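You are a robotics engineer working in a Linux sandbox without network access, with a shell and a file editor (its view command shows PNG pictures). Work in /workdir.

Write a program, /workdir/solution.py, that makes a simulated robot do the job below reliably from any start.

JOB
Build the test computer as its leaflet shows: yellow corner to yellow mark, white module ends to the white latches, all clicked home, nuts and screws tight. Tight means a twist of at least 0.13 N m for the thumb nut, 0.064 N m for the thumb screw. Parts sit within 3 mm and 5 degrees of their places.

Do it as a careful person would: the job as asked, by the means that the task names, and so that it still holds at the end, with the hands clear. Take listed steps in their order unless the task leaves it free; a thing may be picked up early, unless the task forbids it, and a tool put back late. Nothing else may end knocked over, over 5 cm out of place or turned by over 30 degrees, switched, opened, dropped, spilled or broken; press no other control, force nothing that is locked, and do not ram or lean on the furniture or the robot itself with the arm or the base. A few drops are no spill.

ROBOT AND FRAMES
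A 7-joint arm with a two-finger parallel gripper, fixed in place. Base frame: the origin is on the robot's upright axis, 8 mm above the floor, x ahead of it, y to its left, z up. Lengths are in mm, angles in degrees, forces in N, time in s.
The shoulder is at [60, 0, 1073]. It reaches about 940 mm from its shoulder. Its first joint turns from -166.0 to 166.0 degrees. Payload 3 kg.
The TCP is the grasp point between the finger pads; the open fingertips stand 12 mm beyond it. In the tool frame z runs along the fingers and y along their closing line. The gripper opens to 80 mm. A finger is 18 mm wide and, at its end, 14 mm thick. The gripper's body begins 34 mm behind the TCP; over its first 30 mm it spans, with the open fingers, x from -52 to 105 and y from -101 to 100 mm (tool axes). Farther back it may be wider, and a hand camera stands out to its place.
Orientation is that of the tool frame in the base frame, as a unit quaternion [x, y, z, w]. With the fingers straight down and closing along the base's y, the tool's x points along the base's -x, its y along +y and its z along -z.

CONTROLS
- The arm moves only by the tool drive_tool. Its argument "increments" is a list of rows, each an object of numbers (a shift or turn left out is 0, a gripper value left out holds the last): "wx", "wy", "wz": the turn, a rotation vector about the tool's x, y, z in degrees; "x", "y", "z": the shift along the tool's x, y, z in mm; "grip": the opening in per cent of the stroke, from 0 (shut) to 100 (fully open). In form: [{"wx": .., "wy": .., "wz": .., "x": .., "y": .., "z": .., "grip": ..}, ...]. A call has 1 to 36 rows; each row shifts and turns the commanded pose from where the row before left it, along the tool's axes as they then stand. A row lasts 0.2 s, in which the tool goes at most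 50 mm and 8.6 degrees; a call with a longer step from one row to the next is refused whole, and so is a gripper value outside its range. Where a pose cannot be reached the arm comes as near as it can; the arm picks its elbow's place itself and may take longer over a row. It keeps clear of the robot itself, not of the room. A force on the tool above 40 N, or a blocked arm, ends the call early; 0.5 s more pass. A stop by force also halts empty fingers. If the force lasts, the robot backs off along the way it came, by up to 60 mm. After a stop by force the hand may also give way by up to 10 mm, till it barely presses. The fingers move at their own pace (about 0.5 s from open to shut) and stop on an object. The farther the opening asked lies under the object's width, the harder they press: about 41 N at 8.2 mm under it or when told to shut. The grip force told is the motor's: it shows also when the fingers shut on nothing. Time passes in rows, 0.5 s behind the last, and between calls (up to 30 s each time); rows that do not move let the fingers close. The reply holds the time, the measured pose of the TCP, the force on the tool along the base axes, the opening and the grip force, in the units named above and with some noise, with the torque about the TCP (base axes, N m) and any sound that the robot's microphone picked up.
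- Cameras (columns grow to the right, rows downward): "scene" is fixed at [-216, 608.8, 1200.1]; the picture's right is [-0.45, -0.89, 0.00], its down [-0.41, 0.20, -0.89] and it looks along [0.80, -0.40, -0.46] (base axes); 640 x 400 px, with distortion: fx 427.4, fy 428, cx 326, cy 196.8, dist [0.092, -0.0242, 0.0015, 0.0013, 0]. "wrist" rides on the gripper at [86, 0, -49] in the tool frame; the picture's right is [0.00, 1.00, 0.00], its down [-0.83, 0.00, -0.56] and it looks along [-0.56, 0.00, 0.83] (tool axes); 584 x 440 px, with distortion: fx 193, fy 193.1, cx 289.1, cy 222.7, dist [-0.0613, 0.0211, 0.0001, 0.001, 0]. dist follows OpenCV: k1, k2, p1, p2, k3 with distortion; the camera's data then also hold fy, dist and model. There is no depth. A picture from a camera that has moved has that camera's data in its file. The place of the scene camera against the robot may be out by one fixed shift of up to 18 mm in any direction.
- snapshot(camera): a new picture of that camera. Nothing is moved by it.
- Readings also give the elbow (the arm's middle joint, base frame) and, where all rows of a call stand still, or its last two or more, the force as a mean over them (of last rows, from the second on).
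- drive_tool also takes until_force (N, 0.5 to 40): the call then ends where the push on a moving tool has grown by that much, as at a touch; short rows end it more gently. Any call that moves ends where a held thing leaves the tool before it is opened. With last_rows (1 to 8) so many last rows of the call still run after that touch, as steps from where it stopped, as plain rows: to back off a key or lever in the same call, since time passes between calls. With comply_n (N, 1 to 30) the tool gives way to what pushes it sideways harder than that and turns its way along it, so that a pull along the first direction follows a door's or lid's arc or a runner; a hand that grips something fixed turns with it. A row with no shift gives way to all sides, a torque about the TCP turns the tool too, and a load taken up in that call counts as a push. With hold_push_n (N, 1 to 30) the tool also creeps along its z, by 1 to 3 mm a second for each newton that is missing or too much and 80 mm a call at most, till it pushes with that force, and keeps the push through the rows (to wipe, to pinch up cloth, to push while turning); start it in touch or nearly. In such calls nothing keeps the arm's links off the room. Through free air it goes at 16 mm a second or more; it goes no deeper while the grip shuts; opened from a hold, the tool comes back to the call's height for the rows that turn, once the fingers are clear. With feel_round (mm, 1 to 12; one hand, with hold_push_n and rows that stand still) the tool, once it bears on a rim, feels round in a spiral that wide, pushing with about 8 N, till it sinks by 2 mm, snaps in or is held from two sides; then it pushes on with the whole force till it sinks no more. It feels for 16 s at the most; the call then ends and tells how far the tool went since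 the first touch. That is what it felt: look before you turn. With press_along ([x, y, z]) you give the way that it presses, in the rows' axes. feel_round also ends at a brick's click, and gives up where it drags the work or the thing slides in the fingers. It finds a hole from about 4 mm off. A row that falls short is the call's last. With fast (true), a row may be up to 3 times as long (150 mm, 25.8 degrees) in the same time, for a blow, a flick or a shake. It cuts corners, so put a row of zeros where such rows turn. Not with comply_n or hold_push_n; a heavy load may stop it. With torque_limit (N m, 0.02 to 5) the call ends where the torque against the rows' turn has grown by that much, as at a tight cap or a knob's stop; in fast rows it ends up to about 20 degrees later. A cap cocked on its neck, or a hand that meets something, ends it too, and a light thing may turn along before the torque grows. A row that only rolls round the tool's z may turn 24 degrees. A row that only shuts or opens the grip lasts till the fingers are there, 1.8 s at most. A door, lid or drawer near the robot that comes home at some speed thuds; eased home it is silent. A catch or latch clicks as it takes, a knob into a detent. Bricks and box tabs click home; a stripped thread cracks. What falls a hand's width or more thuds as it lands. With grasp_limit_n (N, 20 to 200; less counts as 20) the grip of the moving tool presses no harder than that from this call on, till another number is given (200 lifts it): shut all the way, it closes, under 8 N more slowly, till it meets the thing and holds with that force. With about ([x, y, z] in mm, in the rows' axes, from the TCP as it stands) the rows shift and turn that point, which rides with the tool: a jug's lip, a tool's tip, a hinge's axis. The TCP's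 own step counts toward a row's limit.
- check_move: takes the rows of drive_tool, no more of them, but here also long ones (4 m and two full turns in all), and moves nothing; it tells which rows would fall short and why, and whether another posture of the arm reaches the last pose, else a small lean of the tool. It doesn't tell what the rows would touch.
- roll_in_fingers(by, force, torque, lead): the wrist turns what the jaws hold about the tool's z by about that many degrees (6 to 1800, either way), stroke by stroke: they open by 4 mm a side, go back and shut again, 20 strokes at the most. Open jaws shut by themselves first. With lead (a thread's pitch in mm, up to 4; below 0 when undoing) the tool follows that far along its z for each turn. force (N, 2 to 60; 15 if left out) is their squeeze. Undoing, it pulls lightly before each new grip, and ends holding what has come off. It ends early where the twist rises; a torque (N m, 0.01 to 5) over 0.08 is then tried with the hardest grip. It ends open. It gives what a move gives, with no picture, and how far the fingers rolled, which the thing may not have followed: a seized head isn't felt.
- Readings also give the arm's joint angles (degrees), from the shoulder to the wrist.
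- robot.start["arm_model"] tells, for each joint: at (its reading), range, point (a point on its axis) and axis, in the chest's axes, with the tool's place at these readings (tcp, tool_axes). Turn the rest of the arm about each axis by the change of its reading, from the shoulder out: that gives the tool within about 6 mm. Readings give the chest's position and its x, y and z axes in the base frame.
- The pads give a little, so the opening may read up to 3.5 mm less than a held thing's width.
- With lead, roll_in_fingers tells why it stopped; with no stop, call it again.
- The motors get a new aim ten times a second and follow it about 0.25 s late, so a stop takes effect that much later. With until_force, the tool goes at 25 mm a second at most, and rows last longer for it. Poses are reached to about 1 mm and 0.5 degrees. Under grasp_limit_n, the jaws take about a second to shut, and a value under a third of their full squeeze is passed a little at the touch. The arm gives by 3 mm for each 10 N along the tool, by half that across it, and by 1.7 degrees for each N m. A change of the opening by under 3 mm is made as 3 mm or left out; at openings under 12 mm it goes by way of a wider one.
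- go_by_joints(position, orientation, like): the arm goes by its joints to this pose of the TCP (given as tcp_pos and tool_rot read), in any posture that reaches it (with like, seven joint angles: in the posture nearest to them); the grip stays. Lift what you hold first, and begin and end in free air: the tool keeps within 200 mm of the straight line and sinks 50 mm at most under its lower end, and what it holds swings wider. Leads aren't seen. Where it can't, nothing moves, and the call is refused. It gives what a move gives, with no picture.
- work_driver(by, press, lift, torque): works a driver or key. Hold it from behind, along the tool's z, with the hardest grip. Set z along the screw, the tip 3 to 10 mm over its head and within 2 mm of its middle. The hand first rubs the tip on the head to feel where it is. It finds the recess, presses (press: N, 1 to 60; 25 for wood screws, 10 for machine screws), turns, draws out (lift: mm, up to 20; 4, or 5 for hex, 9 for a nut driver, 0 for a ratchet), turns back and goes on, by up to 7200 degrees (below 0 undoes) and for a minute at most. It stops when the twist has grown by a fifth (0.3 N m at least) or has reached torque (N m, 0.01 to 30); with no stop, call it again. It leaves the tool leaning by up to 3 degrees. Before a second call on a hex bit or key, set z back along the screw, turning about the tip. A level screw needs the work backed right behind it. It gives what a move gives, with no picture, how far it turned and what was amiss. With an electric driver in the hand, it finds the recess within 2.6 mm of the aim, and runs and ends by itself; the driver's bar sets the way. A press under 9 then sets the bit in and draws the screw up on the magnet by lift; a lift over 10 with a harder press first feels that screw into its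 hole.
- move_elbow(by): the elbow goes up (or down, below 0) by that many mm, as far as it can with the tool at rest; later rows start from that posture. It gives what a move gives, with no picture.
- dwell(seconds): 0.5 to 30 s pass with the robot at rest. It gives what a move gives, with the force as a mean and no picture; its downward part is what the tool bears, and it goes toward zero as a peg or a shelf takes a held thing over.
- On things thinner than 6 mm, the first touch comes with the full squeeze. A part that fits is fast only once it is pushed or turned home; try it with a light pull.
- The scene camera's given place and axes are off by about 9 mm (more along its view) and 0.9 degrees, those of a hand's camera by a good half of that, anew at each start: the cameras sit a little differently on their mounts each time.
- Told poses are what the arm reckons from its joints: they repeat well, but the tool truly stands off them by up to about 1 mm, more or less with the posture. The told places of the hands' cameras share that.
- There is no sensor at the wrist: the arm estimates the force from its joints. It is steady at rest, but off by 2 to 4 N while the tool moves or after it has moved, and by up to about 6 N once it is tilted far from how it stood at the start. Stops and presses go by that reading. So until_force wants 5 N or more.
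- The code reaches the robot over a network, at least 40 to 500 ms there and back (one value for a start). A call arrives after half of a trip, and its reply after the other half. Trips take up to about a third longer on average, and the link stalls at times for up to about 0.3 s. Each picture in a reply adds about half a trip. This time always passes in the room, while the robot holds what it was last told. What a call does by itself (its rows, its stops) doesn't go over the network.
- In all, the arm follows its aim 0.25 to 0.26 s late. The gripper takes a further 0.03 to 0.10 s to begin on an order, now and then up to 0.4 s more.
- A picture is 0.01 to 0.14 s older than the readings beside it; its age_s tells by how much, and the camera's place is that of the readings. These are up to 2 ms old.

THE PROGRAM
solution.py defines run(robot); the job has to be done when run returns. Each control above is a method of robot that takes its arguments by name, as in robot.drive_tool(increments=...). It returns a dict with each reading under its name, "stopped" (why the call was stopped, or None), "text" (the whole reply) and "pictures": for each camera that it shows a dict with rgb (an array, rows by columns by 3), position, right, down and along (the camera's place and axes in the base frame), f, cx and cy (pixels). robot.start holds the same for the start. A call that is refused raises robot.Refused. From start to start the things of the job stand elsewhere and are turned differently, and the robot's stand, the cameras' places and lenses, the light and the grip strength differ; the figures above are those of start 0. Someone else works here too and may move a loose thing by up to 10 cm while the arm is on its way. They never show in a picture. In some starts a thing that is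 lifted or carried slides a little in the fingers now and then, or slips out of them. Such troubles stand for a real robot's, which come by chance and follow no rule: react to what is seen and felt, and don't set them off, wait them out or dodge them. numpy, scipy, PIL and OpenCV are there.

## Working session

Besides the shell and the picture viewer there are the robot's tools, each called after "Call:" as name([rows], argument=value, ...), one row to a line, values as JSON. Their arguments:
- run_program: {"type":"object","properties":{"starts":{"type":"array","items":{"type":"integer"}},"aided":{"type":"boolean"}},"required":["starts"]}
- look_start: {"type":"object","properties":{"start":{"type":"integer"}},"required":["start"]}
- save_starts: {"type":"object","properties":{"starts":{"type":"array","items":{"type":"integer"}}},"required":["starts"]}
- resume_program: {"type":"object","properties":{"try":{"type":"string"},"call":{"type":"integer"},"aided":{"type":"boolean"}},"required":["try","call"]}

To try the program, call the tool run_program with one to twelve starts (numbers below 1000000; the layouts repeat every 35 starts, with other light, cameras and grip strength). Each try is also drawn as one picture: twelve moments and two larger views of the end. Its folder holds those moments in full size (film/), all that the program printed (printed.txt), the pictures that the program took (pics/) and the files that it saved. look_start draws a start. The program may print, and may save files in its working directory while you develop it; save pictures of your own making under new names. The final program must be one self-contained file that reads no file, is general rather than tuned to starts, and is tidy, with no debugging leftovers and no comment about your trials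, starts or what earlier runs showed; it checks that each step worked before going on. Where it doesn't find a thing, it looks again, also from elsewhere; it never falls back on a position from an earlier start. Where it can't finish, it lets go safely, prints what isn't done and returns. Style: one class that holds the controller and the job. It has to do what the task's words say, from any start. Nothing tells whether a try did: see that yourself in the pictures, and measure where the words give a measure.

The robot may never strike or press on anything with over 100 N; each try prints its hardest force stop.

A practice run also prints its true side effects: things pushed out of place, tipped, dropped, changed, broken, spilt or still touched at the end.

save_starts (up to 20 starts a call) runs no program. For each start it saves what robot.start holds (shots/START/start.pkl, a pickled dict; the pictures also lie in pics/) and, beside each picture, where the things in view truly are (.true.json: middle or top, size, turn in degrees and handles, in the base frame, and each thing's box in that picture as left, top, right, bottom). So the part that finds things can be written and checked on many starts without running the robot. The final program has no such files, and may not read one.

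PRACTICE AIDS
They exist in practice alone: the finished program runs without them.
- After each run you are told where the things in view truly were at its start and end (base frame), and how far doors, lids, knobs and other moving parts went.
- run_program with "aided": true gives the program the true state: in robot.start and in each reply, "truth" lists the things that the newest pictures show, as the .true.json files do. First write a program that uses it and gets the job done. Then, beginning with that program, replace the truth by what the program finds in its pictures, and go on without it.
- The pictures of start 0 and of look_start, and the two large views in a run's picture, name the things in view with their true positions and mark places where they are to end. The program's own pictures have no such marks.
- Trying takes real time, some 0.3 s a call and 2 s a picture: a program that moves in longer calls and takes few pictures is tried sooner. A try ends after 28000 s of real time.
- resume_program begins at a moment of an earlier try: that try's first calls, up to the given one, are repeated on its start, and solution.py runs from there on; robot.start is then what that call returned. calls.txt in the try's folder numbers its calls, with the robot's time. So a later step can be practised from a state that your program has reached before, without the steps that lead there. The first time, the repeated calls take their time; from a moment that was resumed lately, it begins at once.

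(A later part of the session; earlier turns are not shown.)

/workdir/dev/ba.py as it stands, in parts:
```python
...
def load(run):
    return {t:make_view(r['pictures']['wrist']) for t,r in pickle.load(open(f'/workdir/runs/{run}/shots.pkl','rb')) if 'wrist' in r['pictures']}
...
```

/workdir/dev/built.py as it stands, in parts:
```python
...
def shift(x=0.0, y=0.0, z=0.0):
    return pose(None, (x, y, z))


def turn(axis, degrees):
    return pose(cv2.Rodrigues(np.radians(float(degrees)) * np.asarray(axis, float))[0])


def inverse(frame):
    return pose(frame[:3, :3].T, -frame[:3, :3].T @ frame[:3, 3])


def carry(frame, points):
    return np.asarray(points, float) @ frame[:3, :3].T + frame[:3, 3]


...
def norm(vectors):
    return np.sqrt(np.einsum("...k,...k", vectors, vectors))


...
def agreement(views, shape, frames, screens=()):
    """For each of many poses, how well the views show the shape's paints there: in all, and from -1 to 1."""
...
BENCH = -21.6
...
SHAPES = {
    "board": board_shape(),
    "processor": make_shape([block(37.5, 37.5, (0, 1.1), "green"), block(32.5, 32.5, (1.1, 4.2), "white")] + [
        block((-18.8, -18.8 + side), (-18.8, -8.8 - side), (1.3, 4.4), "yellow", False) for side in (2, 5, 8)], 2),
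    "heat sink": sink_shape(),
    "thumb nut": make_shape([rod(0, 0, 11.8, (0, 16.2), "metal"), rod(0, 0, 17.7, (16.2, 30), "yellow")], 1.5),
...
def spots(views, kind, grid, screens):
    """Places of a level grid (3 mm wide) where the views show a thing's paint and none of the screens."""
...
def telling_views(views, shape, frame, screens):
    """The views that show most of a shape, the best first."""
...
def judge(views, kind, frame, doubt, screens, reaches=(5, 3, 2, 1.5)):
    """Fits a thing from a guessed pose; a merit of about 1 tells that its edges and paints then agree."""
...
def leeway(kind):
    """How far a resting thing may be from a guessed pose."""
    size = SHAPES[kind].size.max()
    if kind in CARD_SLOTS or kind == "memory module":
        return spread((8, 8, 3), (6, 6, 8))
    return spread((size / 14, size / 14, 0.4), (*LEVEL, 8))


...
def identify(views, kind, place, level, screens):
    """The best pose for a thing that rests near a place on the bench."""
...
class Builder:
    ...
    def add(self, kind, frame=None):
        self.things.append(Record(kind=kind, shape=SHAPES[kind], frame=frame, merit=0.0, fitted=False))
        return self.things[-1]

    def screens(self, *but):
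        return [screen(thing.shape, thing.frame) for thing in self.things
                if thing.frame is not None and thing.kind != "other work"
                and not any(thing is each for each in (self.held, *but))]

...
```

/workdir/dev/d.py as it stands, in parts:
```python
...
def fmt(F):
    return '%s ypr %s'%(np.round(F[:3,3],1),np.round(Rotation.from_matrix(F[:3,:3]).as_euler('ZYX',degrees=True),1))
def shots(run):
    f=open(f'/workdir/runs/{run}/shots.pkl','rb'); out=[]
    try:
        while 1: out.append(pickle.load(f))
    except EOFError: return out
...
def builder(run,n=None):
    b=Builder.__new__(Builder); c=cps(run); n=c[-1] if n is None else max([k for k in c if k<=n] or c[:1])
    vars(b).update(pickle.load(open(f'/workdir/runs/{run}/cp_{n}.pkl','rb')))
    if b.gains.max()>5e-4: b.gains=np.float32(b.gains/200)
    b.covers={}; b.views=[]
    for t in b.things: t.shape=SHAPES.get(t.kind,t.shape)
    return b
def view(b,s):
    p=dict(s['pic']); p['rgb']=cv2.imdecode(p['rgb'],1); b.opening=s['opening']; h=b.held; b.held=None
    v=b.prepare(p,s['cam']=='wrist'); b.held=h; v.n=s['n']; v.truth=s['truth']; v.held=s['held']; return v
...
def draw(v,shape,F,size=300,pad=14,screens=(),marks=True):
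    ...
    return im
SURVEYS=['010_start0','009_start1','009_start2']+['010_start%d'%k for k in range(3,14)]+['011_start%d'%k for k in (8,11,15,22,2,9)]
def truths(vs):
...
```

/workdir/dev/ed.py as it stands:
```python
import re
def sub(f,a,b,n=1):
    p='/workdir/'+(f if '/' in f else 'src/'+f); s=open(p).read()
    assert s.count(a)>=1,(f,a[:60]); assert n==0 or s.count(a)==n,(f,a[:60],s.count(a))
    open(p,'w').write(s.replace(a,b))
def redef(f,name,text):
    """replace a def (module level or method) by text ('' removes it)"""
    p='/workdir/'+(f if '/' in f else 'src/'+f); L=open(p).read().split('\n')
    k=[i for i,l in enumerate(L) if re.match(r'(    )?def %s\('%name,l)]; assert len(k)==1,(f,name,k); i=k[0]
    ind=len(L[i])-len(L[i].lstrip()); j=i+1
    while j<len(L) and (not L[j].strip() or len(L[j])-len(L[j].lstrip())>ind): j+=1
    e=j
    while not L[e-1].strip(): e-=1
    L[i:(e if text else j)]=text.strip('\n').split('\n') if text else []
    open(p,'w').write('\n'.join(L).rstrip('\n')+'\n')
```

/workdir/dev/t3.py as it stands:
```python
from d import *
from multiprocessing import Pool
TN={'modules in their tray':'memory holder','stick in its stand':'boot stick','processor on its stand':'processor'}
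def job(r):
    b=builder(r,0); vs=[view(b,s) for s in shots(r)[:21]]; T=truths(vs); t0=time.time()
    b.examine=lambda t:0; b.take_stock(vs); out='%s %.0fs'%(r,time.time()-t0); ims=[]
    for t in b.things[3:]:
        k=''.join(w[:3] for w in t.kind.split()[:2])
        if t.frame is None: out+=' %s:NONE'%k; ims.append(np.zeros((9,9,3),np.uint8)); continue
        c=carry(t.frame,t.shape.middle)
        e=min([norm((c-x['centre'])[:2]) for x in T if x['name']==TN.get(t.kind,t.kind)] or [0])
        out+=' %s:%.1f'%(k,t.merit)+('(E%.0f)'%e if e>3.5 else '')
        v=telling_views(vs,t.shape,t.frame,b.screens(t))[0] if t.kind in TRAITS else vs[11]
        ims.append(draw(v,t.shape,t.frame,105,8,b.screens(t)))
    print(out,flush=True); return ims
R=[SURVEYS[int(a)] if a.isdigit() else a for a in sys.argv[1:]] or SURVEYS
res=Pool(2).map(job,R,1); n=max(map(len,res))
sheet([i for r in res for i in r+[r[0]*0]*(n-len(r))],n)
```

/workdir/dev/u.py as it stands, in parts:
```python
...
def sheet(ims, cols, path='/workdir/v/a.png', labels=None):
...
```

Call:
run_program(starts=[14,16,17,18,19,20,24,26,27,28,30,32], aided=true)

```text
start 14: the program ran to its end; ended at 55 s after 60 calls; force stops 0; side effects: none; picture: runs/027_start14/film.png
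truly, at the start (base frame, mm): processor middle [559.0, -14.0, 755.0], turned -81.0 degrees; heat sink middle [872.0, 59.0, 761.0], turned 127.0 degrees; thumb nut middle [602.0, -70.0, 749.0], turned 109.0 degrees; thumb nut middle [557.0, -93.0, 749.0], turned 46.0 degrees; cooler fan middle [664.0, -207.0, 748.0], turned -6.0 degrees; long memory module middle [678.0, 69.0, 765.0], turned -66.0 degrees; long memory module middle [689.0, 45.0, 765.0], turned -66.0 degrees; long memory module middle [699.0, 22.0, 765.0], turned -66.0 degrees; long memory module middle [710.0, -2.0, 765.0], turned -66.0 degrees; graphics card middle [704.0, 264.0, 751.0], turned -82.0 degrees; network card middle [355.0, 480.0, 746.0], turned 105.0 degrees; sound card middle [471.0, 576.0, 781.0], turned -36.0 degrees; thumb screw middle [610.0, 451.0, 747.0], turned -18.0 degrees; thumb screw middle [626.0, 361.0, 747.0], turned -51.0 degrees; thumb screw middle [322.0, 340.0, 747.0], turned 10.0 degrees; boot stick middle [577.0, -146.0, 768.0], turned -74.0 degrees
truly, at the end (base frame, mm): processor middle [559.0, -14.0, 755.0], turned -81.0 degrees; heat sink middle [872.0, 59.0, 761.0], turned 127.0 degrees; thumb nut middle [602.0, -70.0, 749.0], turned 109.0 degrees; thumb nut middle [557.0, -93.0, 749.0], turned 46.0 degrees; cooler fan middle [664.0, -207.0, 748.0], turned -6.0 degrees; long memory module middle [678.0, 69.0, 765.0], turned -66.0 degrees; long memory module middle [689.0, 45.0, 765.0], turned -66.0 degrees; long memory module middle [699.0, 22.0, 765.0], turned -66.0 degrees; long memory module middle [710.0, -2.0, 765.0], turned -66.0 degrees; graphics card middle [704.0, 264.0, 751.0], turned -82.0 degrees; network card middle [355.0, 480.0,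 746.0], turned 105.0 degrees; sound card middle [471.0, 576.0, 781.0], turned -36.0 degrees; thumb screw middle [610.0, 451.0, 747.0], turned -18.0 degrees; thumb screw middle [626.0, 361.0, 747.0], turned -51.0 degrees; thumb screw middle [322.0, 340.0, 747.0], turned 10.0 degrees; boot stick middle [577.0, -146.0, 768.0], turned -74.0 degrees

start 16: the program ran to its end; ended at 66 s after 60 calls; force stops 0; side effects: none; picture: runs/027_start16/film.png
truly, at the start (base frame, mm): processor middle [550.0, 113.0, 758.0], turned -39.0 degrees; heat sink middle [800.0, 179.0, 763.0], turned -49.0 degrees; thumb nut middle [648.0, 147.0, 752.0], turned -101.0 degrees; thumb nut middle [389.0, 182.0, 752.0], turned -44.0 degrees; cooler fan middle [752.0, 28.0, 751.0], turned 171.0 degrees; long memory module middle [679.0, 308.0, 768.0], turned -37.0 degrees; long memory module middle [700.0, 292.0, 768.0], turned -37.0 degrees; long memory module middle [721.0, 276.0, 768.0], turned -37.0 degrees; long memory module middle [741.0, 260.0, 768.0], turned -37.0 degrees; graphics card middle [306.0, 559.0, 783.0], turned -39.0 degrees; network card middle [131.0, 381.0, 749.0], turned -59.0 degrees; sound card middle [268.0, 738.0, 748.0], turned 144.0 degrees; thumb screw middle [53.0, 559.0, 750.0], turned 16.0 degrees; thumb screw middle [206.0, 515.0, 750.0], turned 163.0 degrees; thumb screw middle [282.0, 461.0, 750.0], turned -62.0 degrees; boot stick middle [610.0, 197.0, 770.0], turned -24.0 degrees
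truly, at the end (base frame, mm): processor middle [550.0, 113.0, 758.0], turned -39.0 degrees; heat sink middle [800.0, 179.0, 763.0], turned -49.0 degrees; thumb nut middle [648.0, 147.0, 752.0], turned -101.0 degrees; thumb nut middle [389.0, 182.0, 752.0], turned -44.0 degrees; cooler fan middle [752.0, 28.0, 751.0], turned 171.0 degrees; long memory module middle [679.0, 308.0, 768.0], turned -37.0 degrees; long memory module middle [700.0, 292.0, 768.0], turned -37.0 degrees; long memory module middle [721.0, 276.0, 768.0], turned -37.0 degrees; long memory module middle [741.0, 260.0, 768.0], turned -37.0 degrees; graphics card middle [306.0, 559.0, 783.0], turned -39.0 degrees; network card middle [131.0, 381.0, 749.0], turned -59.0 degrees; sound card middle [268.0, 738.0, 748.0], turned 144.0 degrees; thumb screw middle [53.0, 559.0, 750.0], turned 16.0 degrees; thumb screw middle [206.0, 515.0, 750.0], turned 163.0 degrees; thumb screw middle [282.0, 461.0, 750.0], turned -62.0 degrees; boot stick middle [610.0, 197.0, 770.0], turned -24.0 degrees

start 17: the program ran to its end; ended at 56 s after 60 calls; force stops 0; side effects: none; picture: runs/027_start17/film.png
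truly, at the start (base frame, mm): processor middle [598.0, 131.0, 758.0], turned -74.0 degrees; heat sink middle [824.0, 178.0, 763.0], turned -47.0 degrees; thumb nut middle [675.0, 485.0, 751.0], turned -65.0 degrees; thumb nut middle [837.0, 52.0, 751.0], turned 47.0 degrees; cooler fan middle [771.0, 14.0, 750.0], turned 4.0 degrees; long memory module middle [751.0, 323.0, 767.0], turned -48.0 degrees; long memory module middle [768.0, 304.0, 767.0], turned -48.0 degrees; long memory module middle [786.0, 284.0, 767.0], turned -48.0 degrees; long memory module middle [803.0, 265.0, 767.0], turned -48.0 degrees; graphics card middle [323.0, 724.0, 765.0], turned 127.0 degrees; network card middle [392.0, 685.0, 783.0], turned -53.0 degrees; sound card middle [364.0, 714.0, 783.0], turned -53.0 degrees; thumb screw middle [329.0, 573.0, 749.0], turned 39.0 degrees; thumb screw middle [192.0, 542.0, 749.0], turned 68.0 degrees; thumb screw middle [187.0, 641.0, 749.0], turned 64.0 degrees; boot stick middle [737.0, 103.0, 770.0], turned -78.0 degrees
truly, at the end (base frame, mm): processor middle [598.0, 131.0, 758.0], turned -74.0 degrees; heat sink middle [824.0, 178.0, 763.0], turned -47.0 degrees; thumb nut middle [675.0, 485.0, 751.0], turned -65.0 degrees; thumb nut middle [837.0, 52.0, 751.0], turned 47.0 degrees; cooler fan middle [771.0, 14.0, 750.0], turned 4.0 degrees; long memory module middle [751.0, 323.0, 767.0], turned -48.0 degrees; long memory module middle [768.0, 304.0, 767.0], turned -48.0 degrees; long memory module middle [786.0, 284.0, 767.0], turned -48.0 degrees; long memory module middle [803.0, 265.0, 767.0], turned -48.0 degrees; graphics card middle [323.0, 724.0, 765.0], turned 127.0 degrees; network card middle [392.0, 685.0, 783.0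], turned -53.0 degrees; sound card middle [364.0, 714.0, 783.0], turned -53.0 degrees; thumb screw middle [329.0, 573.0, 749.0], turned 39.0 degrees; thumb screw middle [192.0, 542.0, 749.0], turned 68.0 degrees; thumb screw middle [187.0, 641.0, 749.0], turned 64.0 degrees; boot stick middle [737.0, 103.0, 770.0], turned -78.0 degrees

start 18: the program ran to its end; ended at 79 s after 60 calls; force stops 0; side effects: none; picture: runs/027_start18/film.png
truly, at the start (base frame, mm): processor middle [321.0, -424.0, 748.0], turned -107.0 degrees; heat sink middle [570.0, -676.0, 754.0], turned -57.0 degrees; thumb nut middle [438.0, -513.0, 742.0], turned -101.0 degrees; thumb nut middle [259.0, -399.0, 742.0], turned -103.0 degrees; cooler fan middle [291.0, -595.0, 741.0], turned -154.0 degrees; long memory module middle [576.0, -482.0, 758.0], turned -105.0 degrees; long memory module middle [569.0, -507.0, 758.0], turned -105.0 degrees; long memory module middle [562.0, -532.0, 758.0], turned -105.0 degrees; long memory module middle [556.0, -557.0, 758.0], turned -105.0 degrees; graphics card middle [641.0, -12.0, 774.0], turned -96.0 degrees; network card middle [656.0, 32.0, 773.0], turned -96.0 degrees; sound card middle [616.0, -53.0, 745.0], turned -106.0 degrees; thumb screw middle [425.0, 62.0, 740.0], turned -94.0 degrees; thumb screw middle [443.0, 171.0, 740.0], turned 147.0 degrees; thumb screw middle [484.0, -28.0, 740.0], turned -172.0 degrees; boot stick middle [381.0, -440.0, 760.0], turned -93.0 degrees
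truly, at the end (base frame, mm): processor middle [321.0, -424.0, 748.0], turned -107.0 degrees; heat sink middle [570.0, -676.0, 754.0], turned -57.0 degrees; thumb nut middle [438.0, -513.0, 742.0], turned -101.0 degrees; thumb nut middle [259.0, -399.0, 742.0], turned -103.0 degrees; cooler fan middle [291.0, -595.0, 741.0], turned -154.0 degrees; long memory module middle [576.0, -482.0, 758.0], turned -105.0 degrees; long memory module middle [569.0, -507.0, 758.0], turned -105.0 degrees; long memory module middle [562.0, -532.0, 758.0], turned -105.0 degrees; long memory module middle [556.0, -557.0, 758.0], turned -105.0 degrees; graphics card middle [641.0, -12.0, 774.0], turned -96.0 degrees; network card middle [656.0, 32.0, 773.0], turned -96.0 degrees; sound card middle [616.0, -53.0, 745.0], turned -106.0 degrees; thumb screw middle [425.0, 62.0, 740.0], turned -94.0 degrees; thumb screw middle [443.0, 171.0, 740.0], turned 147.0 degrees; thumb screw middle [484.0, -28.0, 740.0], turned -172.0 degrees; boot stick middle [381.0, -440.0, 760.0], turned -93.0 degrees

start 19: the program ran to its end; ended at 55 s after 60 calls; force stops 0; side effects: none; picture: runs/027_start19/film.png
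truly, at the start (base frame, mm): processor middle [551.0, 37.0, 762.0], turned -69.0 degrees; heat sink middle [800.0, -54.0, 767.0], turned 148.0 degrees; thumb nut middle [500.0, -6.0, 755.0], turned 137.0 degrees; thumb nut middle [707.0, -114.0, 755.0], turned -75.0 degrees; cooler fan middle [660.0, 19.0, 754.0], turned -54.0 degrees; long memory module middle [732.0, 194.0, 771.0], turned -45.0 degrees; long memory module middle [750.0, 176.0, 771.0], turned -45.0 degrees; long memory module middle [769.0, 157.0, 771.0], turned -45.0 degrees; long memory module middle [787.0, 139.0, 771.0], turned -45.0 degrees; graphics card middle [322.0, 511.0, 787.0], turned -55.0 degrees; network card middle [221.0, 274.0, 757.0], turned -135.0 degrees; sound card middle [312.0, 614.0, 760.0], turned 35.0 degrees; thumb screw middle [297.0, 401.0, 753.0], turned -157.0 degrees; thumb screw middle [144.0, 538.0, 753.0], turned -55.0 degrees; thumb screw middle [412.0, 510.0, 753.0], turned 29.0 degrees; boot stick middle [606.0, -60.0, 774.0], turned -63.0 degrees
truly, at the end (base frame, mm): processor middle [551.0, 37.0, 762.0], turned -69.0 degrees; heat sink middle [800.0, -54.0, 767.0], turned 148.0 degrees; thumb nut middle [500.0, -6.0, 755.0], turned 137.0 degrees; thumb nut middle [707.0, -114.0, 755.0], turned -75.0 degrees; cooler fan middle [660.0, 19.0, 754.0], turned -54.0 degrees; long memory module middle [732.0, 194.0, 771.0], turned -45.0 degrees; long memory module middle [750.0, 176.0, 771.0], turned -45.0 degrees; long memory module middle [769.0, 157.0, 771.0], turned -45.0 degrees; long memory module middle [787.0, 139.0, 771.0], turned -45.0 degrees; graphics card middle [322.0, 511.0, 787.0], turned -55.0 degrees; network card middle [221.0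, 274.0, 757.0], turned -135.0 degrees; sound card middle [312.0, 614.0, 760.0], turned 35.0 degrees; thumb screw middle [297.0, 401.0, 753.0], turned -157.0 degrees; thumb screw middle [144.0, 538.0, 753.0], turned -55.0 degrees; thumb screw middle [412.0, 510.0, 753.0], turned 29.0 degrees; boot stick middle [606.0, -60.0, 774.0], turned -63.0 degrees

start 20: the program ran to its end; ended at 56 s after 60 calls; force stops 0; side effects: none; picture: runs/027_start20/film.png
truly, at the start (base frame, mm): processor middle [591.0, 100.0, 747.0], turned -73.0 degrees; heat sink middle [905.0, 75.0, 752.0], turned 107.0 degrees; thumb nut middle [791.0, 16.0, 741.0], turned -150.0 degrees; thumb nut middle [806.0, 229.0, 741.0], turned 138.0 degrees; cooler fan middle [679.0, -14.0, 740.0], turned 127.0 degrees; long memory module middle [692.0, 169.0, 757.0], turned -54.0 degrees; long memory module middle [707.0, 148.0, 757.0], turned -54.0 degrees; long memory module middle [722.0, 127.0, 757.0], turned -54.0 degrees; long memory module middle [737.0, 105.0, 757.0], turned -54.0 degrees; graphics card middle [431.0, 521.0, 756.0], turned -144.0 degrees; network card middle [333.0, 631.0, 744.0], turned 124.0 degrees; sound card middle [407.0, 641.0, 772.0], turned -56.0 degrees; thumb screw middle [214.0, 511.0, 739.0], turned 131.0 degrees; thumb screw middle [293.0, 423.0, 739.0], turned -53.0 degrees; thumb screw middle [244.0, 451.0, 739.0], turned -133.0 degrees; boot stick middle [567.0, 23.0, 759.0], turned -70.0 degrees
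truly, at the end (base frame, mm): processor middle [591.0, 100.0, 747.0], turned -73.0 degrees; heat sink middle [905.0, 75.0, 752.0], turned 107.0 degrees; thumb nut middle [791.0, 16.0, 741.0], turned -150.0 degrees; thumb nut middle [806.0, 229.0, 741.0], turned 138.0 degrees; cooler fan middle [679.0, -14.0, 740.0], turned 127.0 degrees; long memory module middle [692.0, 169.0, 757.0], turned -54.0 degrees; long memory module middle [707.0, 148.0, 757.0], turned -54.0 degrees; long memory module middle [722.0, 127.0, 757.0], turned -54.0 degrees; long memory module middle [737.0, 105.0, 757.0], turned -54.0 degrees; graphics card middle [431.0, 521.0, 756.0], turned -144.0 degrees; network card middle [333.0, 631.0, 744.0], turned 124.0 degrees; sound card middle [407.0, 641.0, 772.0], turned -56.0 degrees; thumb screw middle [214.0, 511.0, 739.0], turned 131.0 degrees; thumb screw middle [293.0, 423.0, 739.0], turned -53.0 degrees; thumb screw middle [244.0, 451.0, 739.0], turned -133.0 degrees; boot stick middle [567.0, 23.0, 759.0], turned -70.0 degrees

start 24: the program ran to its end; ended at 68 s after 60 calls; force stops 0; side effects: none; picture: runs/027_start24/film.png
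truly, at the start (base frame, mm): processor middle [540.0, -24.0, 745.0], turned -58.0 degrees; heat sink middle [872.0, -2.0, 751.0], turned -132.0 degrees; thumb nut middle [667.0, -16.0, 745.0], turned -50.0 degrees; thumb nut middle [655.0, -175.0, 739.0], turned 143.0 degrees; cooler fan middle [752.0, -154.0, 738.0], turned -16.0 degrees; long memory module middle [720.0, 134.0, 755.0], turned -54.0 degrees; long memory module middle [735.0, 112.0, 755.0], turned -54.0 degrees; long memory module middle [750.0, 91.0, 755.0], turned -54.0 degrees; long memory module middle [765.0, 70.0, 755.0], turned -54.0 degrees; graphics card middle [385.0, 373.0, 744.0], turned 129.0 degrees; network card middle [378.0, 504.0, 771.0], turned -52.0 degrees; sound card middle [347.0, 537.0, 771.0], turned -52.0 degrees; thumb screw middle [381.0, 637.0, 737.0], turned 17.0 degrees; thumb screw middle [301.0, 401.0, 737.0], turned -28.0 degrees; thumb screw middle [178.0, 353.0, 737.0], turned -92.0 degrees; boot stick middle [648.0, -100.0, 757.0], turned -69.0 degrees
truly, at the end (base frame, mm): processor middle [540.0, -24.0, 745.0], turned -58.0 degrees; heat sink middle [872.0, -2.0, 751.0], turned -132.0 degrees; thumb nut middle [667.0, -16.0, 745.0], turned -50.0 degrees; thumb nut middle [655.0, -175.0, 739.0], turned 143.0 degrees; cooler fan middle [752.0, -154.0, 738.0], turned -16.0 degrees; long memory module middle [720.0, 134.0, 755.0], turned -54.0 degrees; long memory module middle [735.0, 112.0, 755.0], turned -54.0 degrees; long memory module middle [750.0, 91.0, 755.0], turned -54.0 degrees; long memory module middle [765.0, 70.0, 755.0], turned -54.0 degrees; graphics card middle [385.0, 373.0, 744.0], turned 129.0 degrees; network card middle [378.0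, 504.0, 771.0], turned -52.0 degrees; sound card middle [347.0, 537.0, 771.0], turned -52.0 degrees; thumb screw middle [301.0, 401.0, 737.0], turned -28.0 degrees; thumb screw middle [178.0, 353.0, 737.0], turned -92.0 degrees; boot stick middle [648.0, -100.0, 757.0], turned -69.0 degrees; stick holder middle [648.0, -100.0, 737.0], turned -69.0 degrees

start 26: the program ran to its end; ended at 57 s after 60 calls; force stops 0; side effects: none; picture: runs/027_start26/film.png
truly, at the start (base frame, mm): processor middle [595.0, -75.0, 762.0], turned -64.0 degrees; heat sink middle [910.0, -39.0, 768.0], turned 39.0 degrees; thumb nut middle [456.0, 39.0, 756.0], turned 38.0 degrees; thumb nut middle [509.0, -30.0, 756.0], turned -1.0 degrees; cooler fan middle [645.0, -151.0, 755.0], turned -167.0 degrees; long memory module middle [708.0, 19.0, 772.0], turned -63.0 degrees; long memory module middle [720.0, -4.0, 772.0], turned -63.0 degrees; long memory module middle [732.0, -27.0, 772.0], turned -63.0 degrees; long memory module middle [744.0, -50.0, 772.0], turned -63.0 degrees; graphics card middle [517.0, 480.0, 788.0], turned -56.0 degrees; network card middle [501.0, 523.0, 788.0], turned -56.0 degrees; sound card middle [467.0, 335.0, 765.0], turned -48.0 degrees; thumb screw middle [312.0, 275.0, 754.0], turned -57.0 degrees; thumb screw middle [271.0, 366.0, 754.0], turned 16.0 degrees; thumb screw middle [395.0, 151.0, 754.0], turned -78.0 degrees; boot stick middle [745.0, -140.0, 775.0], turned -36.0 degrees
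truly, at the end (base frame, mm): processor middle [595.0, -75.0, 762.0], turned -64.0 degrees; heat sink middle [910.0, -39.0, 768.0], turned 39.0 degrees; thumb nut middle [456.0, 39.0, 756.0], turned 38.0 degrees; thumb nut middle [509.0, -30.0, 756.0], turned -1.0 degrees; cooler fan middle [645.0, -151.0, 755.0], turned -167.0 degrees; long memory module middle [708.0, 19.0, 772.0], turned -63.0 degrees; long memory module middle [720.0, -4.0, 772.0], turned -63.0 degrees; long memory module middle [732.0, -27.0, 772.0], turned -63.0 degrees; long memory module middle [744.0, -50.0, 772.0], turned -63.0 degrees; graphics card middle [517.0, 480.0, 788.0], turned -56.0 degrees; network card middle [501.0, 523.0, 788.0], turned -56.0 degrees; sound card middle [467.0, 335.0, 765.0], turned -48.0 degrees; thumb screw middle [312.0, 275.0, 754.0], turned -57.0 degrees; thumb screw middle [271.0, 366.0, 754.0], turned 16.0 degrees; thumb screw middle [395.0, 151.0, 754.0], turned -78.0 degrees; boot stick middle [745.0, -140.0, 775.0], turned -36.0 degrees

start 27: the program ran to its end; ended at 58 s after 60 calls; force stops 0; side effects: none; picture: runs/027_start27/film.png
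truly, at the start (base frame, mm): processor middle [554.0, 61.0, 747.0], turned -33.0 degrees; heat sink middle [827.0, 34.0, 752.0], turned 98.0 degrees; thumb nut middle [633.0, -83.0, 741.0], turned -110.0 degrees; thumb nut middle [711.0, -135.0, 741.0], turned -30.0 degrees; cooler fan middle [643.0, 22.0, 740.0], turned 46.0 degrees; long memory module middle [744.0, 204.0, 757.0], turned -70.0 degrees; long memory module middle [753.0, 179.0, 757.0], turned -70.0 degrees; long memory module middle [762.0, 155.0, 757.0], turned -70.0 degrees; long memory module middle [770.0, 130.0, 757.0], turned -70.0 degrees; graphics card middle [547.0, 631.0, 772.0], turned -54.0 degrees; network card middle [624.0, 522.0, 738.0], turned -60.0 degrees; sound card middle [499.0, 707.0, 772.0], turned -54.0 degrees; thumb screw middle [434.0, 595.0, 739.0], turned 14.0 degrees; thumb screw middle [373.0, 467.0, 739.0], turned -71.0 degrees; thumb screw middle [355.0, 559.0, 739.0], turned -179.0 degrees; boot stick middle [620.0, 94.0, 759.0], turned -86.0 degrees
truly, at the end (base frame, mm): processor middle [554.0, 61.0, 747.0], turned -33.0 degrees; heat sink middle [827.0, 34.0, 752.0], turned 98.0 degrees; thumb nut middle [633.0, -83.0, 741.0], turned -110.0 degrees; thumb nut middle [711.0, -135.0, 741.0], turned -30.0 degrees; cooler fan middle [643.0, 22.0, 740.0], turned 46.0 degrees; long memory module middle [744.0, 204.0, 757.0], turned -70.0 degrees; long memory module middle [753.0, 179.0, 757.0], turned -70.0 degrees; long memory module middle [762.0, 155.0, 757.0], turned -70.0 degrees; long memory module middle [770.0, 130.0, 757.0], turned -70.0 degrees; graphics card middle [547.0, 631.0, 772.0], turned -54.0 degrees; network card middle [624.0, 522.0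, 738.0], turned -60.0 degrees; sound card middle [499.0, 707.0, 772.0], turned -54.0 degrees; thumb screw middle [434.0, 595.0, 739.0], turned 14.0 degrees; thumb screw middle [373.0, 467.0, 739.0], turned -71.0 degrees; thumb screw middle [355.0, 559.0, 739.0], turned -179.0 degrees; boot stick middle [620.0, 94.0, 759.0], turned -86.0 degrees

start 28: the program ran to its end; ended at 54 s after 60 calls; force stops 0; side effects: none; picture: runs/027_start28/film.png
truly, at the start (base frame, mm): processor middle [527.0, 21.0, 762.0], turned -75.0 degrees; heat sink middle [819.0, -37.0, 768.0], turned 123.0 degrees; thumb nut middle [598.0, 57.0, 756.0], turned 13.0 degrees; thumb nut middle [622.0, 17.0, 756.0], turned -149.0 degrees; cooler fan middle [684.0, -139.0, 755.0], turned 90.0 degrees; long memory module middle [712.0, 140.0, 772.0], turned -59.0 degrees; long memory module middle [726.0, 117.0, 772.0], turned -59.0 degrees; long memory module middle [739.0, 95.0, 772.0], turned -59.0 degrees; long memory module middle [753.0, 73.0, 772.0], turned -59.0 degrees; graphics card middle [407.0, 488.0, 766.0], turned -54.0 degrees; network card middle [362.0, 558.0, 788.0], turned -54.0 degrees; sound card middle [331.0, 592.0, 788.0], turned -54.0 degrees; thumb screw middle [379.0, 149.0, 754.0], turned -25.0 degrees; thumb screw middle [508.0, 617.0, 754.0], turned 5.0 degrees; thumb screw middle [195.0, 496.0, 754.0], turned -57.0 degrees; boot stick middle [628.0, -67.0, 775.0], turned -75.0 degrees
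truly, at the end (base frame, mm): processor middle [527.0, 21.0, 762.0], turned -75.0 degrees; heat sink middle [819.0, -37.0, 768.0], turned 123.0 degrees; thumb nut middle [598.0, 57.0, 756.0], turned 13.0 degrees; thumb nut middle [622.0, 17.0, 756.0], turned -149.0 degrees; cooler fan middle [684.0, -139.0, 755.0], turned 90.0 degrees; long memory module middle [712.0, 140.0, 772.0], turned -59.0 degrees; long memory module middle [726.0, 117.0, 772.0], turned -59.0 degrees; long memory module middle [739.0, 95.0, 772.0], turned -59.0 degrees; long memory module middle [753.0, 73.0, 772.0], turned -59.0 degrees; graphics card middle [407.0, 488.0, 766.0], turned -54.0 degrees; network card middle [362.0, 558.0, 788.0], turned -54.0 degrees; sound card middle [331.0, 592.0, 788.0], turned -54.0 degrees; thumb screw middle [379.0, 149.0, 754.0], turned -25.0 degrees; thumb screw middle [508.0, 617.0, 754.0], turned 5.0 degrees; thumb screw middle [195.0, 496.0, 754.0], turned -57.0 degrees; boot stick middle [628.0, -67.0, 775.0], turned -75.0 degrees

start 30: the program ran to its end; ended at 65 s after 60 calls; force stops 0; side effects: none; picture: runs/027_start30/film.png
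truly, at the start (base frame, mm): processor middle [424.0, 168.0, 757.0], turned -32.0 degrees; heat sink middle [674.0, 187.0, 762.0], turned -120.0 degrees; thumb nut middle [278.0, 240.0, 751.0], turned 136.0 degrees; thumb nut middle [664.0, 456.0, 751.0], turned -5.0 degrees; cooler fan middle [657.0, 58.0, 750.0], turned 10.0 degrees; long memory module middle [521.0, 293.0, 767.0], turned -25.0 degrees; long memory module middle [544.0, 282.0, 767.0], turned -25.0 degrees; long memory module middle [568.0, 271.0, 767.0], turned -25.0 degrees; long memory module middle [592.0, 261.0, 767.0], turned -25.0 degrees; graphics card middle [183.0, 569.0, 757.0], turned 147.0 degrees; network card middle [331.0, 643.0, 748.0], turned 152.0 degrees; sound card middle [189.0, 709.0, 754.0], turned 54.0 degrees; thumb screw middle [61.0, 391.0, 749.0], turned -112.0 degrees; thumb screw middle [30.0, 541.0, 749.0], turned 5.0 degrees; thumb screw middle [-111.0, 570.0, 749.0], turned 173.0 degrees; boot stick middle [519.0, 106.0, 769.0], turned -23.0 degrees
truly, at the end (base frame, mm): processor middle [424.0, 168.0, 757.0], turned -32.0 degrees; heat sink middle [674.0, 187.0, 762.0], turned -120.0 degrees; thumb nut middle [278.0, 240.0, 751.0], turned 136.0 degrees; thumb nut middle [664.0, 456.0, 751.0], turned -5.0 degrees; cooler fan middle [657.0, 58.0, 750.0], turned 10.0 degrees; long memory module middle [521.0, 293.0, 767.0], turned -25.0 degrees; long memory module middle [544.0, 282.0, 767.0], turned -25.0 degrees; long memory module middle [568.0, 271.0, 767.0], turned -25.0 degrees; long memory module middle [592.0, 261.0, 767.0], turned -25.0 degrees; graphics card middle [183.0, 569.0, 757.0], turned 147.0 degrees; network card middle [331.0, 643.0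, 748.0], turned 152.0 degrees; sound card middle [189.0, 709.0, 754.0], turned 54.0 degrees; thumb screw middle [61.0, 391.0, 749.0], turned -112.0 degrees; thumb screw middle [30.0, 541.0, 749.0], turned 5.0 degrees; thumb screw middle [-111.0, 570.0, 749.0], turned 173.0 degrees; boot stick middle [519.0, 106.0, 769.0], turned -23.0 degrees

start 32: the program ran to its end; ended at 61 s after 60 calls; force stops 0; side effects: none; picture: runs/027_start32/film.png
truly, at the start (base frame, mm): processor middle [617.0, 290.0, 757.0], turned -16.0 degrees; heat sink middle [820.0, 427.0, 763.0], turned -124.0 degrees; thumb nut middle [723.0, 191.0, 751.0], turned 107.0 degrees; thumb nut middle [547.0, 259.0, 751.0], turned -33.0 degrees; cooler fan middle [744.0, 370.0, 750.0], turned 152.0 degrees; long memory module middle [616.0, 463.0, 767.0], turned -25.0 degrees; long memory module middle [639.0, 452.0, 767.0], turned -25.0 degrees; long memory module middle [663.0, 442.0, 767.0], turned -25.0 degrees; long memory module middle [686.0, 431.0, 767.0], turned -25.0 degrees; graphics card middle [257.0, 716.0, 783.0], turned -15.0 degrees; network card middle [134.0, 742.0, 756.0], turned 148.0 degrees; sound card middle [177.0, 744.0, 783.0], turned -15.0 degrees; thumb screw middle [147.0, 627.0, 749.0], turned -142.0 degrees; thumb screw middle [196.0, 411.0, 749.0], turned -13.0 degrees; thumb screw middle [78.0, 480.0, 749.0], turned 74.0 degrees; boot stick middle [626.0, 190.0, 770.0], turned -1.0 degrees
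truly, at the end (base frame, mm): processor middle [617.0, 290.0, 757.0], turned -16.0 degrees; heat sink middle [820.0, 427.0, 763.0], turned -124.0 degrees; thumb nut middle [723.0, 191.0, 751.0], turned 107.0 degrees; thumb nut middle [547.0, 259.0, 751.0], turned -33.0 degrees; cooler fan middle [744.0, 370.0, 750.0], turned 152.0 degrees; long memory module middle [616.0, 463.0, 767.0], turned -25.0 degrees; long memory module middle [639.0, 452.0, 767.0], turned -25.0 degrees; long memory module middle [663.0, 442.0, 767.0], turned -25.0 degrees; long memory module middle [686.0, 431.0, 767.0], turned -25.0 degrees; graphics card middle [257.0, 716.0, 783.0], turned -15.0 degrees; network card middle [134.0, 742.0, 756.0], turned 148.0 degrees; sound card middle [177.0, 744.0, 783.0], turned -15.0 degrees; thumb screw middle [147.0, 627.0, 749.0], turned -142.0 degrees; thumb screw middle [196.0, 411.0, 749.0], turned -13.0 degrees; thumb screw middle [78.0, 480.0, 749.0], turned 74.0 degrees; boot stick middle [626.0, 190.0, 770.0], turned -1.0 degrees
```

```bash
cd /workdir/dev && mkdir -p stock && python3 - <<'E'
import ed
ed.sub('dev/d.py',"SURVEYS=['010_start0','009_start1','009_start2']+['010_start%d'%k for k in range(3,14)]+['011_start%d'%k for k in (8,11,15,22,2,9)]","SURVEYS=['010_start0','009_start1','009_start2']+['010_start%d'%k for k in range(3,14)]+['011_start%d'%k for k in (15,22)]+['027_start%d'%k for k in (14,16,17,18,19,20,24,26,27,28,30,32)]")
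ed.sub('dev/t3.py',"    print(out,flush=True); return ims","    pickle.dump([(t.kind,t.frame) for t in b.things],open('/workdir/dev/stock/%s.pkl'%r,'wb'))\n    print(out,flush=True); return ims")
E
export OMP_NUM_THREADS=1 OPENBLAS_NUM_THREADS=1; (timeout 3000 python3 t3.py > /tmp/t3.txt 2>&1 &) ; sleep 560; cat /tmp/t3.txt
```

```text
010_start0 10s lea:0.0 labfee:0.8 modin:2.0 stiin:2.5 coofan:1.6 scrsta:1.4 gracar:1.5 carrac:1.3 soucar:2.2 netcar:4.3 proon:3.4 heasin:2.5 thunut:1.7 thunut:1.3 thuscr:2.1 thuscr:1.6 thuscr:1.5
009_start1 11s lea:0.0 labfee:1.8 modin:2.6 stiin:1.8 coofan:1.6 scrsta:1.5 gracar:2.6 carrac:0.6 soucar:1.4 netcar:3.0 proon:3.4 heasin:2.4 thunut:2.1 thunut:2.1 thuscr:1.9 thuscr:1.9 thuscr:1.5
010_start3 11s lea:0.0 labfee:0.5 modin:1.8 stiin:2.0 coofan:1.3 scrsta:1.3 gracar:1.5 carrac:0.4 soucar:1.1 netcar:2.5 proon:3.0 heasin:2.0 thunut:1.6 thunut:1.3 thuscr:1.6 thuscr:1.5 thuscr:1.0
009_start2 16s lea:0.0(E14) labfee:2.4(E12) modin:2.5 stiin:2.0 coofan:1.9 scrsta:1.5 gracar:2.6 carrac:1.8 soucar:2.4 netcar:4.3 proon:3.3 heasin:2.8 thunut:1.7 thunut:1.5 thuscr:1.6 thuscr:2.2 thuscr:NONE
010_start4 11s lea:0.0 labfee:1.1 modin:2.3 stiin:2.1 coofan:1.7 scrsta:1.3 gracar:1.7 carrac:0.7 soucar:1.6 netcar:4.1 proon:2.6 heasin:2.8 thunut:1.7 thunut:1.2 thuscr:1.5 thuscr:1.1 thuscr:1.5
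010_start5 13s lea:0.0 labfee:NONE modin:2.0 stiin:2.2 coofan:1.6 scrsta:1.3 gracar:1.7 carrac:0.9 soucar:3.0 netcar:4.5 proon:2.5 heasin:2.5 thunut:1.9 thunut:1.1 thuscr:1.3 thuscr:1.5 thuscr:1.8
010_start6 10s lea:0.0 labfee:1.6 modin:2.7 stiin:2.2 coofan:1.8 scrsta:1.4 gracar:1.6 carrac:1.3 soucar:2.1 netcar:4.0 proon:3.3 heasin:3.4 thunut:1.6 thunut:1.6 thuscr:2.4 thuscr:1.6 thuscr:1.9
010_start8 10s lea:0.0 labfee:1.0 modin:2.8 stiin:2.0 coofan:1.9 scrsta:1.3 gracar:1.4 carrac:0.7 soucar:1.2 netcar:1.0 proon:2.6 heasin:1.5 thunut:1.7 thunut:1.1 thuscr:2.0 thuscr:1.8 thuscr:1.5
010_start7 15s lea:0.0 labfee:1.1 modin:2.1 stiin:2.0 coofan:1.8 scrsta:1.3 gracar:1.5 carrac:1.1 soucar:2.0 netcar:4.5 proon:2.9 heasin:1.3 thunut:1.5 thunut:1.3 thuscr:1.7 thuscr:1.6 thuscr:0.4(E238)
010_start10 10s lea:0.0 labfee:1.4 modin:2.6 stiin:2.7 coofan:1.7 scrsta:1.5 gracar:1.8 carrac:1.1 soucar:2.2 netcar:1.8 proon:3.4 heasin:4.0 thunut:1.9 thunut:0.6(E7) thuscr:1.9 thuscr:1.6 thuscr:2.1
010_start9 18s lea:0.0 labfee:NONE modin:1.3 stiin:1.3 coofan:1.2 scrsta:1.0 gracar:1.3 carrac:2.0 soucar:2.0 netcar:2.9 proon:1.3 heasin:1.2 thunut:0.8 thunut:0.7 thuscr:1.1 thuscr:1.4 thuscr:NONE
010_start11 11s lea:0.0 labfee:0.8 modin:2.2 stiin:2.2 coofan:1.8 scrsta:1.3 gracar:1.1 carrac:0.5 soucar:1.2 netcar:1.0 proon:2.4 heasin:2.0 thunut:1.2 thunut:1.1 thuscr:1.2 thuscr:1.5 thuscr:1.5
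010_start12 10s lea:0.0 labfee:1.6 modin:2.4 stiin:2.1 coofan:1.5 scrsta:1.4 gracar:1.4 carrac:1.1 soucar:1.5 netcar:4.5 proon:2.4 heasin:2.7 thunut:1.5 thunut:1.8 thuscr:1.7 thuscr:1.9 thuscr:1.2
010_start13 13s lea:0.0 labfee:1.6 modin:2.2 stiin:2.2 coofan:1.4 scrsta:1.3 gracar:1.6 carrac:1.2 soucar:2.3 netcar:1.6 proon:NONE heasin:2.5 thunut:1.9 thunut:1.1 thuscr:1.9 thuscr:1.6 thuscr:1.2
011_start15 12s lea:0.0 labfee:1.1 modin:1.0 stiin:1.6 coofan:1.3 scrsta:1.2 gracar:1.0 carrac:0.5 soucar:1.2 netcar:1.0 proon:2.2 heasin:NONE thunut:1.3 thunut:1.0 thuscr:1.6 thuscr:1.5 thuscr:1.4
011_start22 18s lea:0.0 labfee:1.1 modin:1.1 stiin:1.2 coofan:1.4 scrsta:1.1 gracar:1.0 carrac:NONE soucar:0.7 netcar:1.0 proon:1.7 heasin:NONE thunut:1.2 thunut:1.4 thuscr:1.2 thuscr:1.0 thuscr:0.9
027_start14 15s lea:0.0 labfee:1.3 modin:1.4 stiin:1.5 coofan:1.5 scrsta:1.2 gracar:1.2 carrac:1.2 soucar:1.5 netcar:3.5 proon:1.8 heasin:NONE thunut:1.5 thunut:0.9 thuscr:1.4 thuscr:1.3 thuscr:0.6
027_start16 15s lea:0.0 labfee:1.7 modin:1.3 stiin:2.6 coofan:1.6 scrsta:1.3 gracar:1.6 carrac:2.3 soucar:2.7 netcar:3.2 proon:1.7 heasin:NONE thunut:1.7 thunut:1.7 thuscr:1.6 thuscr:1.6 thuscr:1.7
027_start17 15s lea:0.0 labfee:1.3 modin:1.7 stiin:2.1 coofan:1.6 scrsta:1.3 gracar:1.0 carrac:0.7 soucar:1.0 netcar:2.8 proon:2.4 heasin:2.1 thunut:2.1 thunut:2.1 thuscr:1.8 thuscr:1.8 thuscr:2.0
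027_start18 16s lea:0.0 labfee:0.9 modin:1.3 stiin:2.4 coofan:1.6 scrsta:1.3 gracar:1.5 carrac:0.7 soucar:2.7 netcar:1.9 proon:2.1 heasin:2.4 thunut:2.0 thunut:1.9 thuscr:1.8 thuscr:1.3(E4) thuscr:1.7
027_start19 14s lea:0.0 labfee:1.2 modin:1.5 stiin:2.0 coofan:1.6 scrsta:1.3 gracar:1.6 carrac:0.9 soucar:2.5 netcar:3.6 proon:2.1 heasin:2.2 thunut:2.0 thunut:1.4 thuscr:1.7 thuscr:2.1 thuscr:1.0(E6)
027_start24 11s lea:0.0(E14) labfee:0.8 modin:1.6 stiin:1.8 coofan:1.4 scrsta:1.4 gracar:2.5 carrac:0.7 soucar:1.5 netcar:3.0 proon:2.0 heasin:3.0 thunut:2.0 thunut:1.9 thuscr:1.5 thuscr:1.8 thuscr:2.1
027_start20 16s lea:0.0 labfee:1.6 modin:1.5 stiin:2.0 coofan:1.4 scrsta:1.2 gracar:0.9 carrac:0.5 soucar:1.2 netcar:4.0 proon:2.0 heasin:1.9 thunut:1.3 thunut:1.4 thuscr:1.7 thuscr:2.1 thuscr:1.9
027_start26 12s lea:0.0 labfee:1.4 modin:1.5 stiin:1.9 coofan:1.5 scrsta:1.3 gracar:1.3 carrac:1.3 soucar:2.2 netcar:1.2 proon:1.8 heasin:NONE thunut:1.7 thunut:1.5 thuscr:2.0 thuscr:1.7 thuscr:1.3
027_start27 13s lea:0.0 labfee:1.6 modin:1.3 stiin:2.0 coofan:1.5 scrsta:1.3 gracar:1.7 carrac:1.0 soucar:1.7 netcar:4.8 proon:1.9 heasin:2.2 thunut:1.6 thunut:1.6 thuscr:1.6 thuscr:1.9 thuscr:1.9
027_start28 14s lea:0.0 labfee:0.8 modin:1.5 stiin:1.9 coofan:1.5 scrsta:1.4 gracar:0.8 carrac:NONE soucar:1.0 netcar:1.9 proon:1.8 heasin:3.7 thunut:2.0 thunut:2.2 thuscr:2.2 thuscr:2.1 thuscr:1.0
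027_start30 12s lea:0.0 labfee:1.0 modin:2.5 stiin:1.9 coofan:1.7 scrsta:1.3 gracar:1.5 carrac:1.6 soucar:2.3 netcar:3.9 proon:1.6 heasin:2.1 thunut:1.4 thunut:1.3 thuscr:1.5 thuscr:1.7 thuscr:1.4
027_start32 13s lea:0.0 labfee:1.6 modin:1.7 stiin:2.0 coofan:1.7 scrsta:1.2 gracar:1.6 carrac:0.9 soucar:1.6 netcar:4.1 proon:2.0 heasin:NONE thunut:2.0 thunut:1.6 thuscr:1.7 thuscr:1.7 thuscr:1.9
```

```bash
cd /workdir/dev && cat > t13.py <<'E'
from d import *
ims=[];lab=[]
for r in ['011_start15','011_start22','027_start14','027_start16','027_start26','027_start32','010_start9','010_start8']:
    b=builder(r,0); vs=[view(b,s) for s in shots(r)[:21]]; T=truths(vs)
    b.things=[]
    for k,f in pickle.load(open('stock/%s.pkl'%r,'rb')):
        if k not in('heat sink','thumb screw'): b.add(k,f)
    x=[t for t in T if t['name']=='heat sink'][0]
    F=shift(*x['centre'][:2],b.bench)@turn(Z,x['yaw'])
    sc=b.screens(); sh=SHAPES['heat sink']
    j=judge(vs,'heat sink',F,leeway('heat sink'),sc)
    tv=telling_views(vs,sh,F,sc)
    xs, ys = np.arange(-550, 520, 3.0), np.arange(-205, 320, 3.0)
    grid = carry(b.board, np.stack(np.meshgrid(xs, ys, BENCH), axis=-1)[:, :, 0])
    sp=spots(vs,'heat sink',grid,sc); d=norm((sp-F[:3,3])[:,:2]); k=np.argmin(d)
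    i=identify(vs,'heat sink',sp[k],b.bench,sc)
    print(r,fmt(inverse(b.board)@F),'merit',round(j.merit,2),'share',agreement(tv[:3],sh,j.frame[None])[1],'spot',k,np.round(d[:8]),'ident',round(i.merit,2),fmt(inverse(j.frame)@i.frame),agreement(tv[:3],sh,i.frame[None])[1])
    ims+=[draw(v,sh,j.frame,170,20,marks=False) for v in tv[:2]]+[draw(tv[0],sh,i.frame,170,20)]
sheet(ims,6)
E
export OMP_NUM_THREADS=1 OPENBLAS_NUM_THREADS=1; python3 t13.py
```

```text
011_start15 [398.4 246.7 -21.7] ypr [126.2   0.    0. ] merit 0.91 share [0.01] spot 9 [143. 384. 262. 765. 511. 565. 390. 374.] ident 0.91 [-0.   0.   0.1] ypr [180.  -0.  -0.] [0.01]
011_start22 [391.8  94.3 -21.5] ypr [115.6   0.   -0. ] merit 0.76 share [-0.27] spot 13 [263. 117. 244. 375. 488. 717. 119. 256.] ident 0.76 [-0.1  0.   0.2] ypr [-180.   -0.    0.] [-0.27]
027_start14 [324.7 223.2 -21.7] ypr [-175.7   -0.    -0. ] merit 0.99 share [-0.02] spot 9 [197. 484. 390. 494. 233. 702. 709. 907.] ident 0.97 [-0.  -0.1 -0.2] ypr [-180.   -0.    0.] [-0.03]
027_start16 [376.9  97.9 -21.7] ypr [-9.7  0.  -0. ] merit 1.55 share [0.27] spot 11 [138. 301. 258. 559. 157. 261. 444. 469.] ident 1.55 [-0. -0. -0.] ypr [-180.    0.    0.] [0.27]
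027_start26 [383.8 163.2 -21.6] ypr [95.2 -0.  -0. ] merit 1.16 share [-0.05] spot 13 [309. 128. 160. 730. 736. 312. 276.  40.] ident 1.38 [-0.   0.   0.1] ypr [-180.   -0.   -0.] [-0.05]
027_start32 [399.2 169.1 -21.9] ypr [-93.9   0.   -0. ] merit 1.91 share [0.13] spot 9 [236. 308. 112. 469. 354. 248. 752. 974.] ident 0.5 [-0.8 -5.1  0.2] ypr [-90.2   0.    0. ] [0.07]
010_start9 [398.8 188.5 -21.7] ypr [-32.9   0.   -0. ] merit 1.22 share [0.13] spot 5 [810. 323. 128. 888. 274.  22. 532. 365.] ident 1.22 [ 0.  -0.   0.1] ypr [-180.    0.    0.] [0.13]
010_start8 [408.5 133.9 -21.6] ypr [27.3  0.   0. ] merit 1.5 share [0.34] spot 6 [110. 269. 254. 233. 715.  34.  25. 345.] ident 1.5 [-0.  -0.   0.1] ypr [180.  -0.   0.] [0.34]
```

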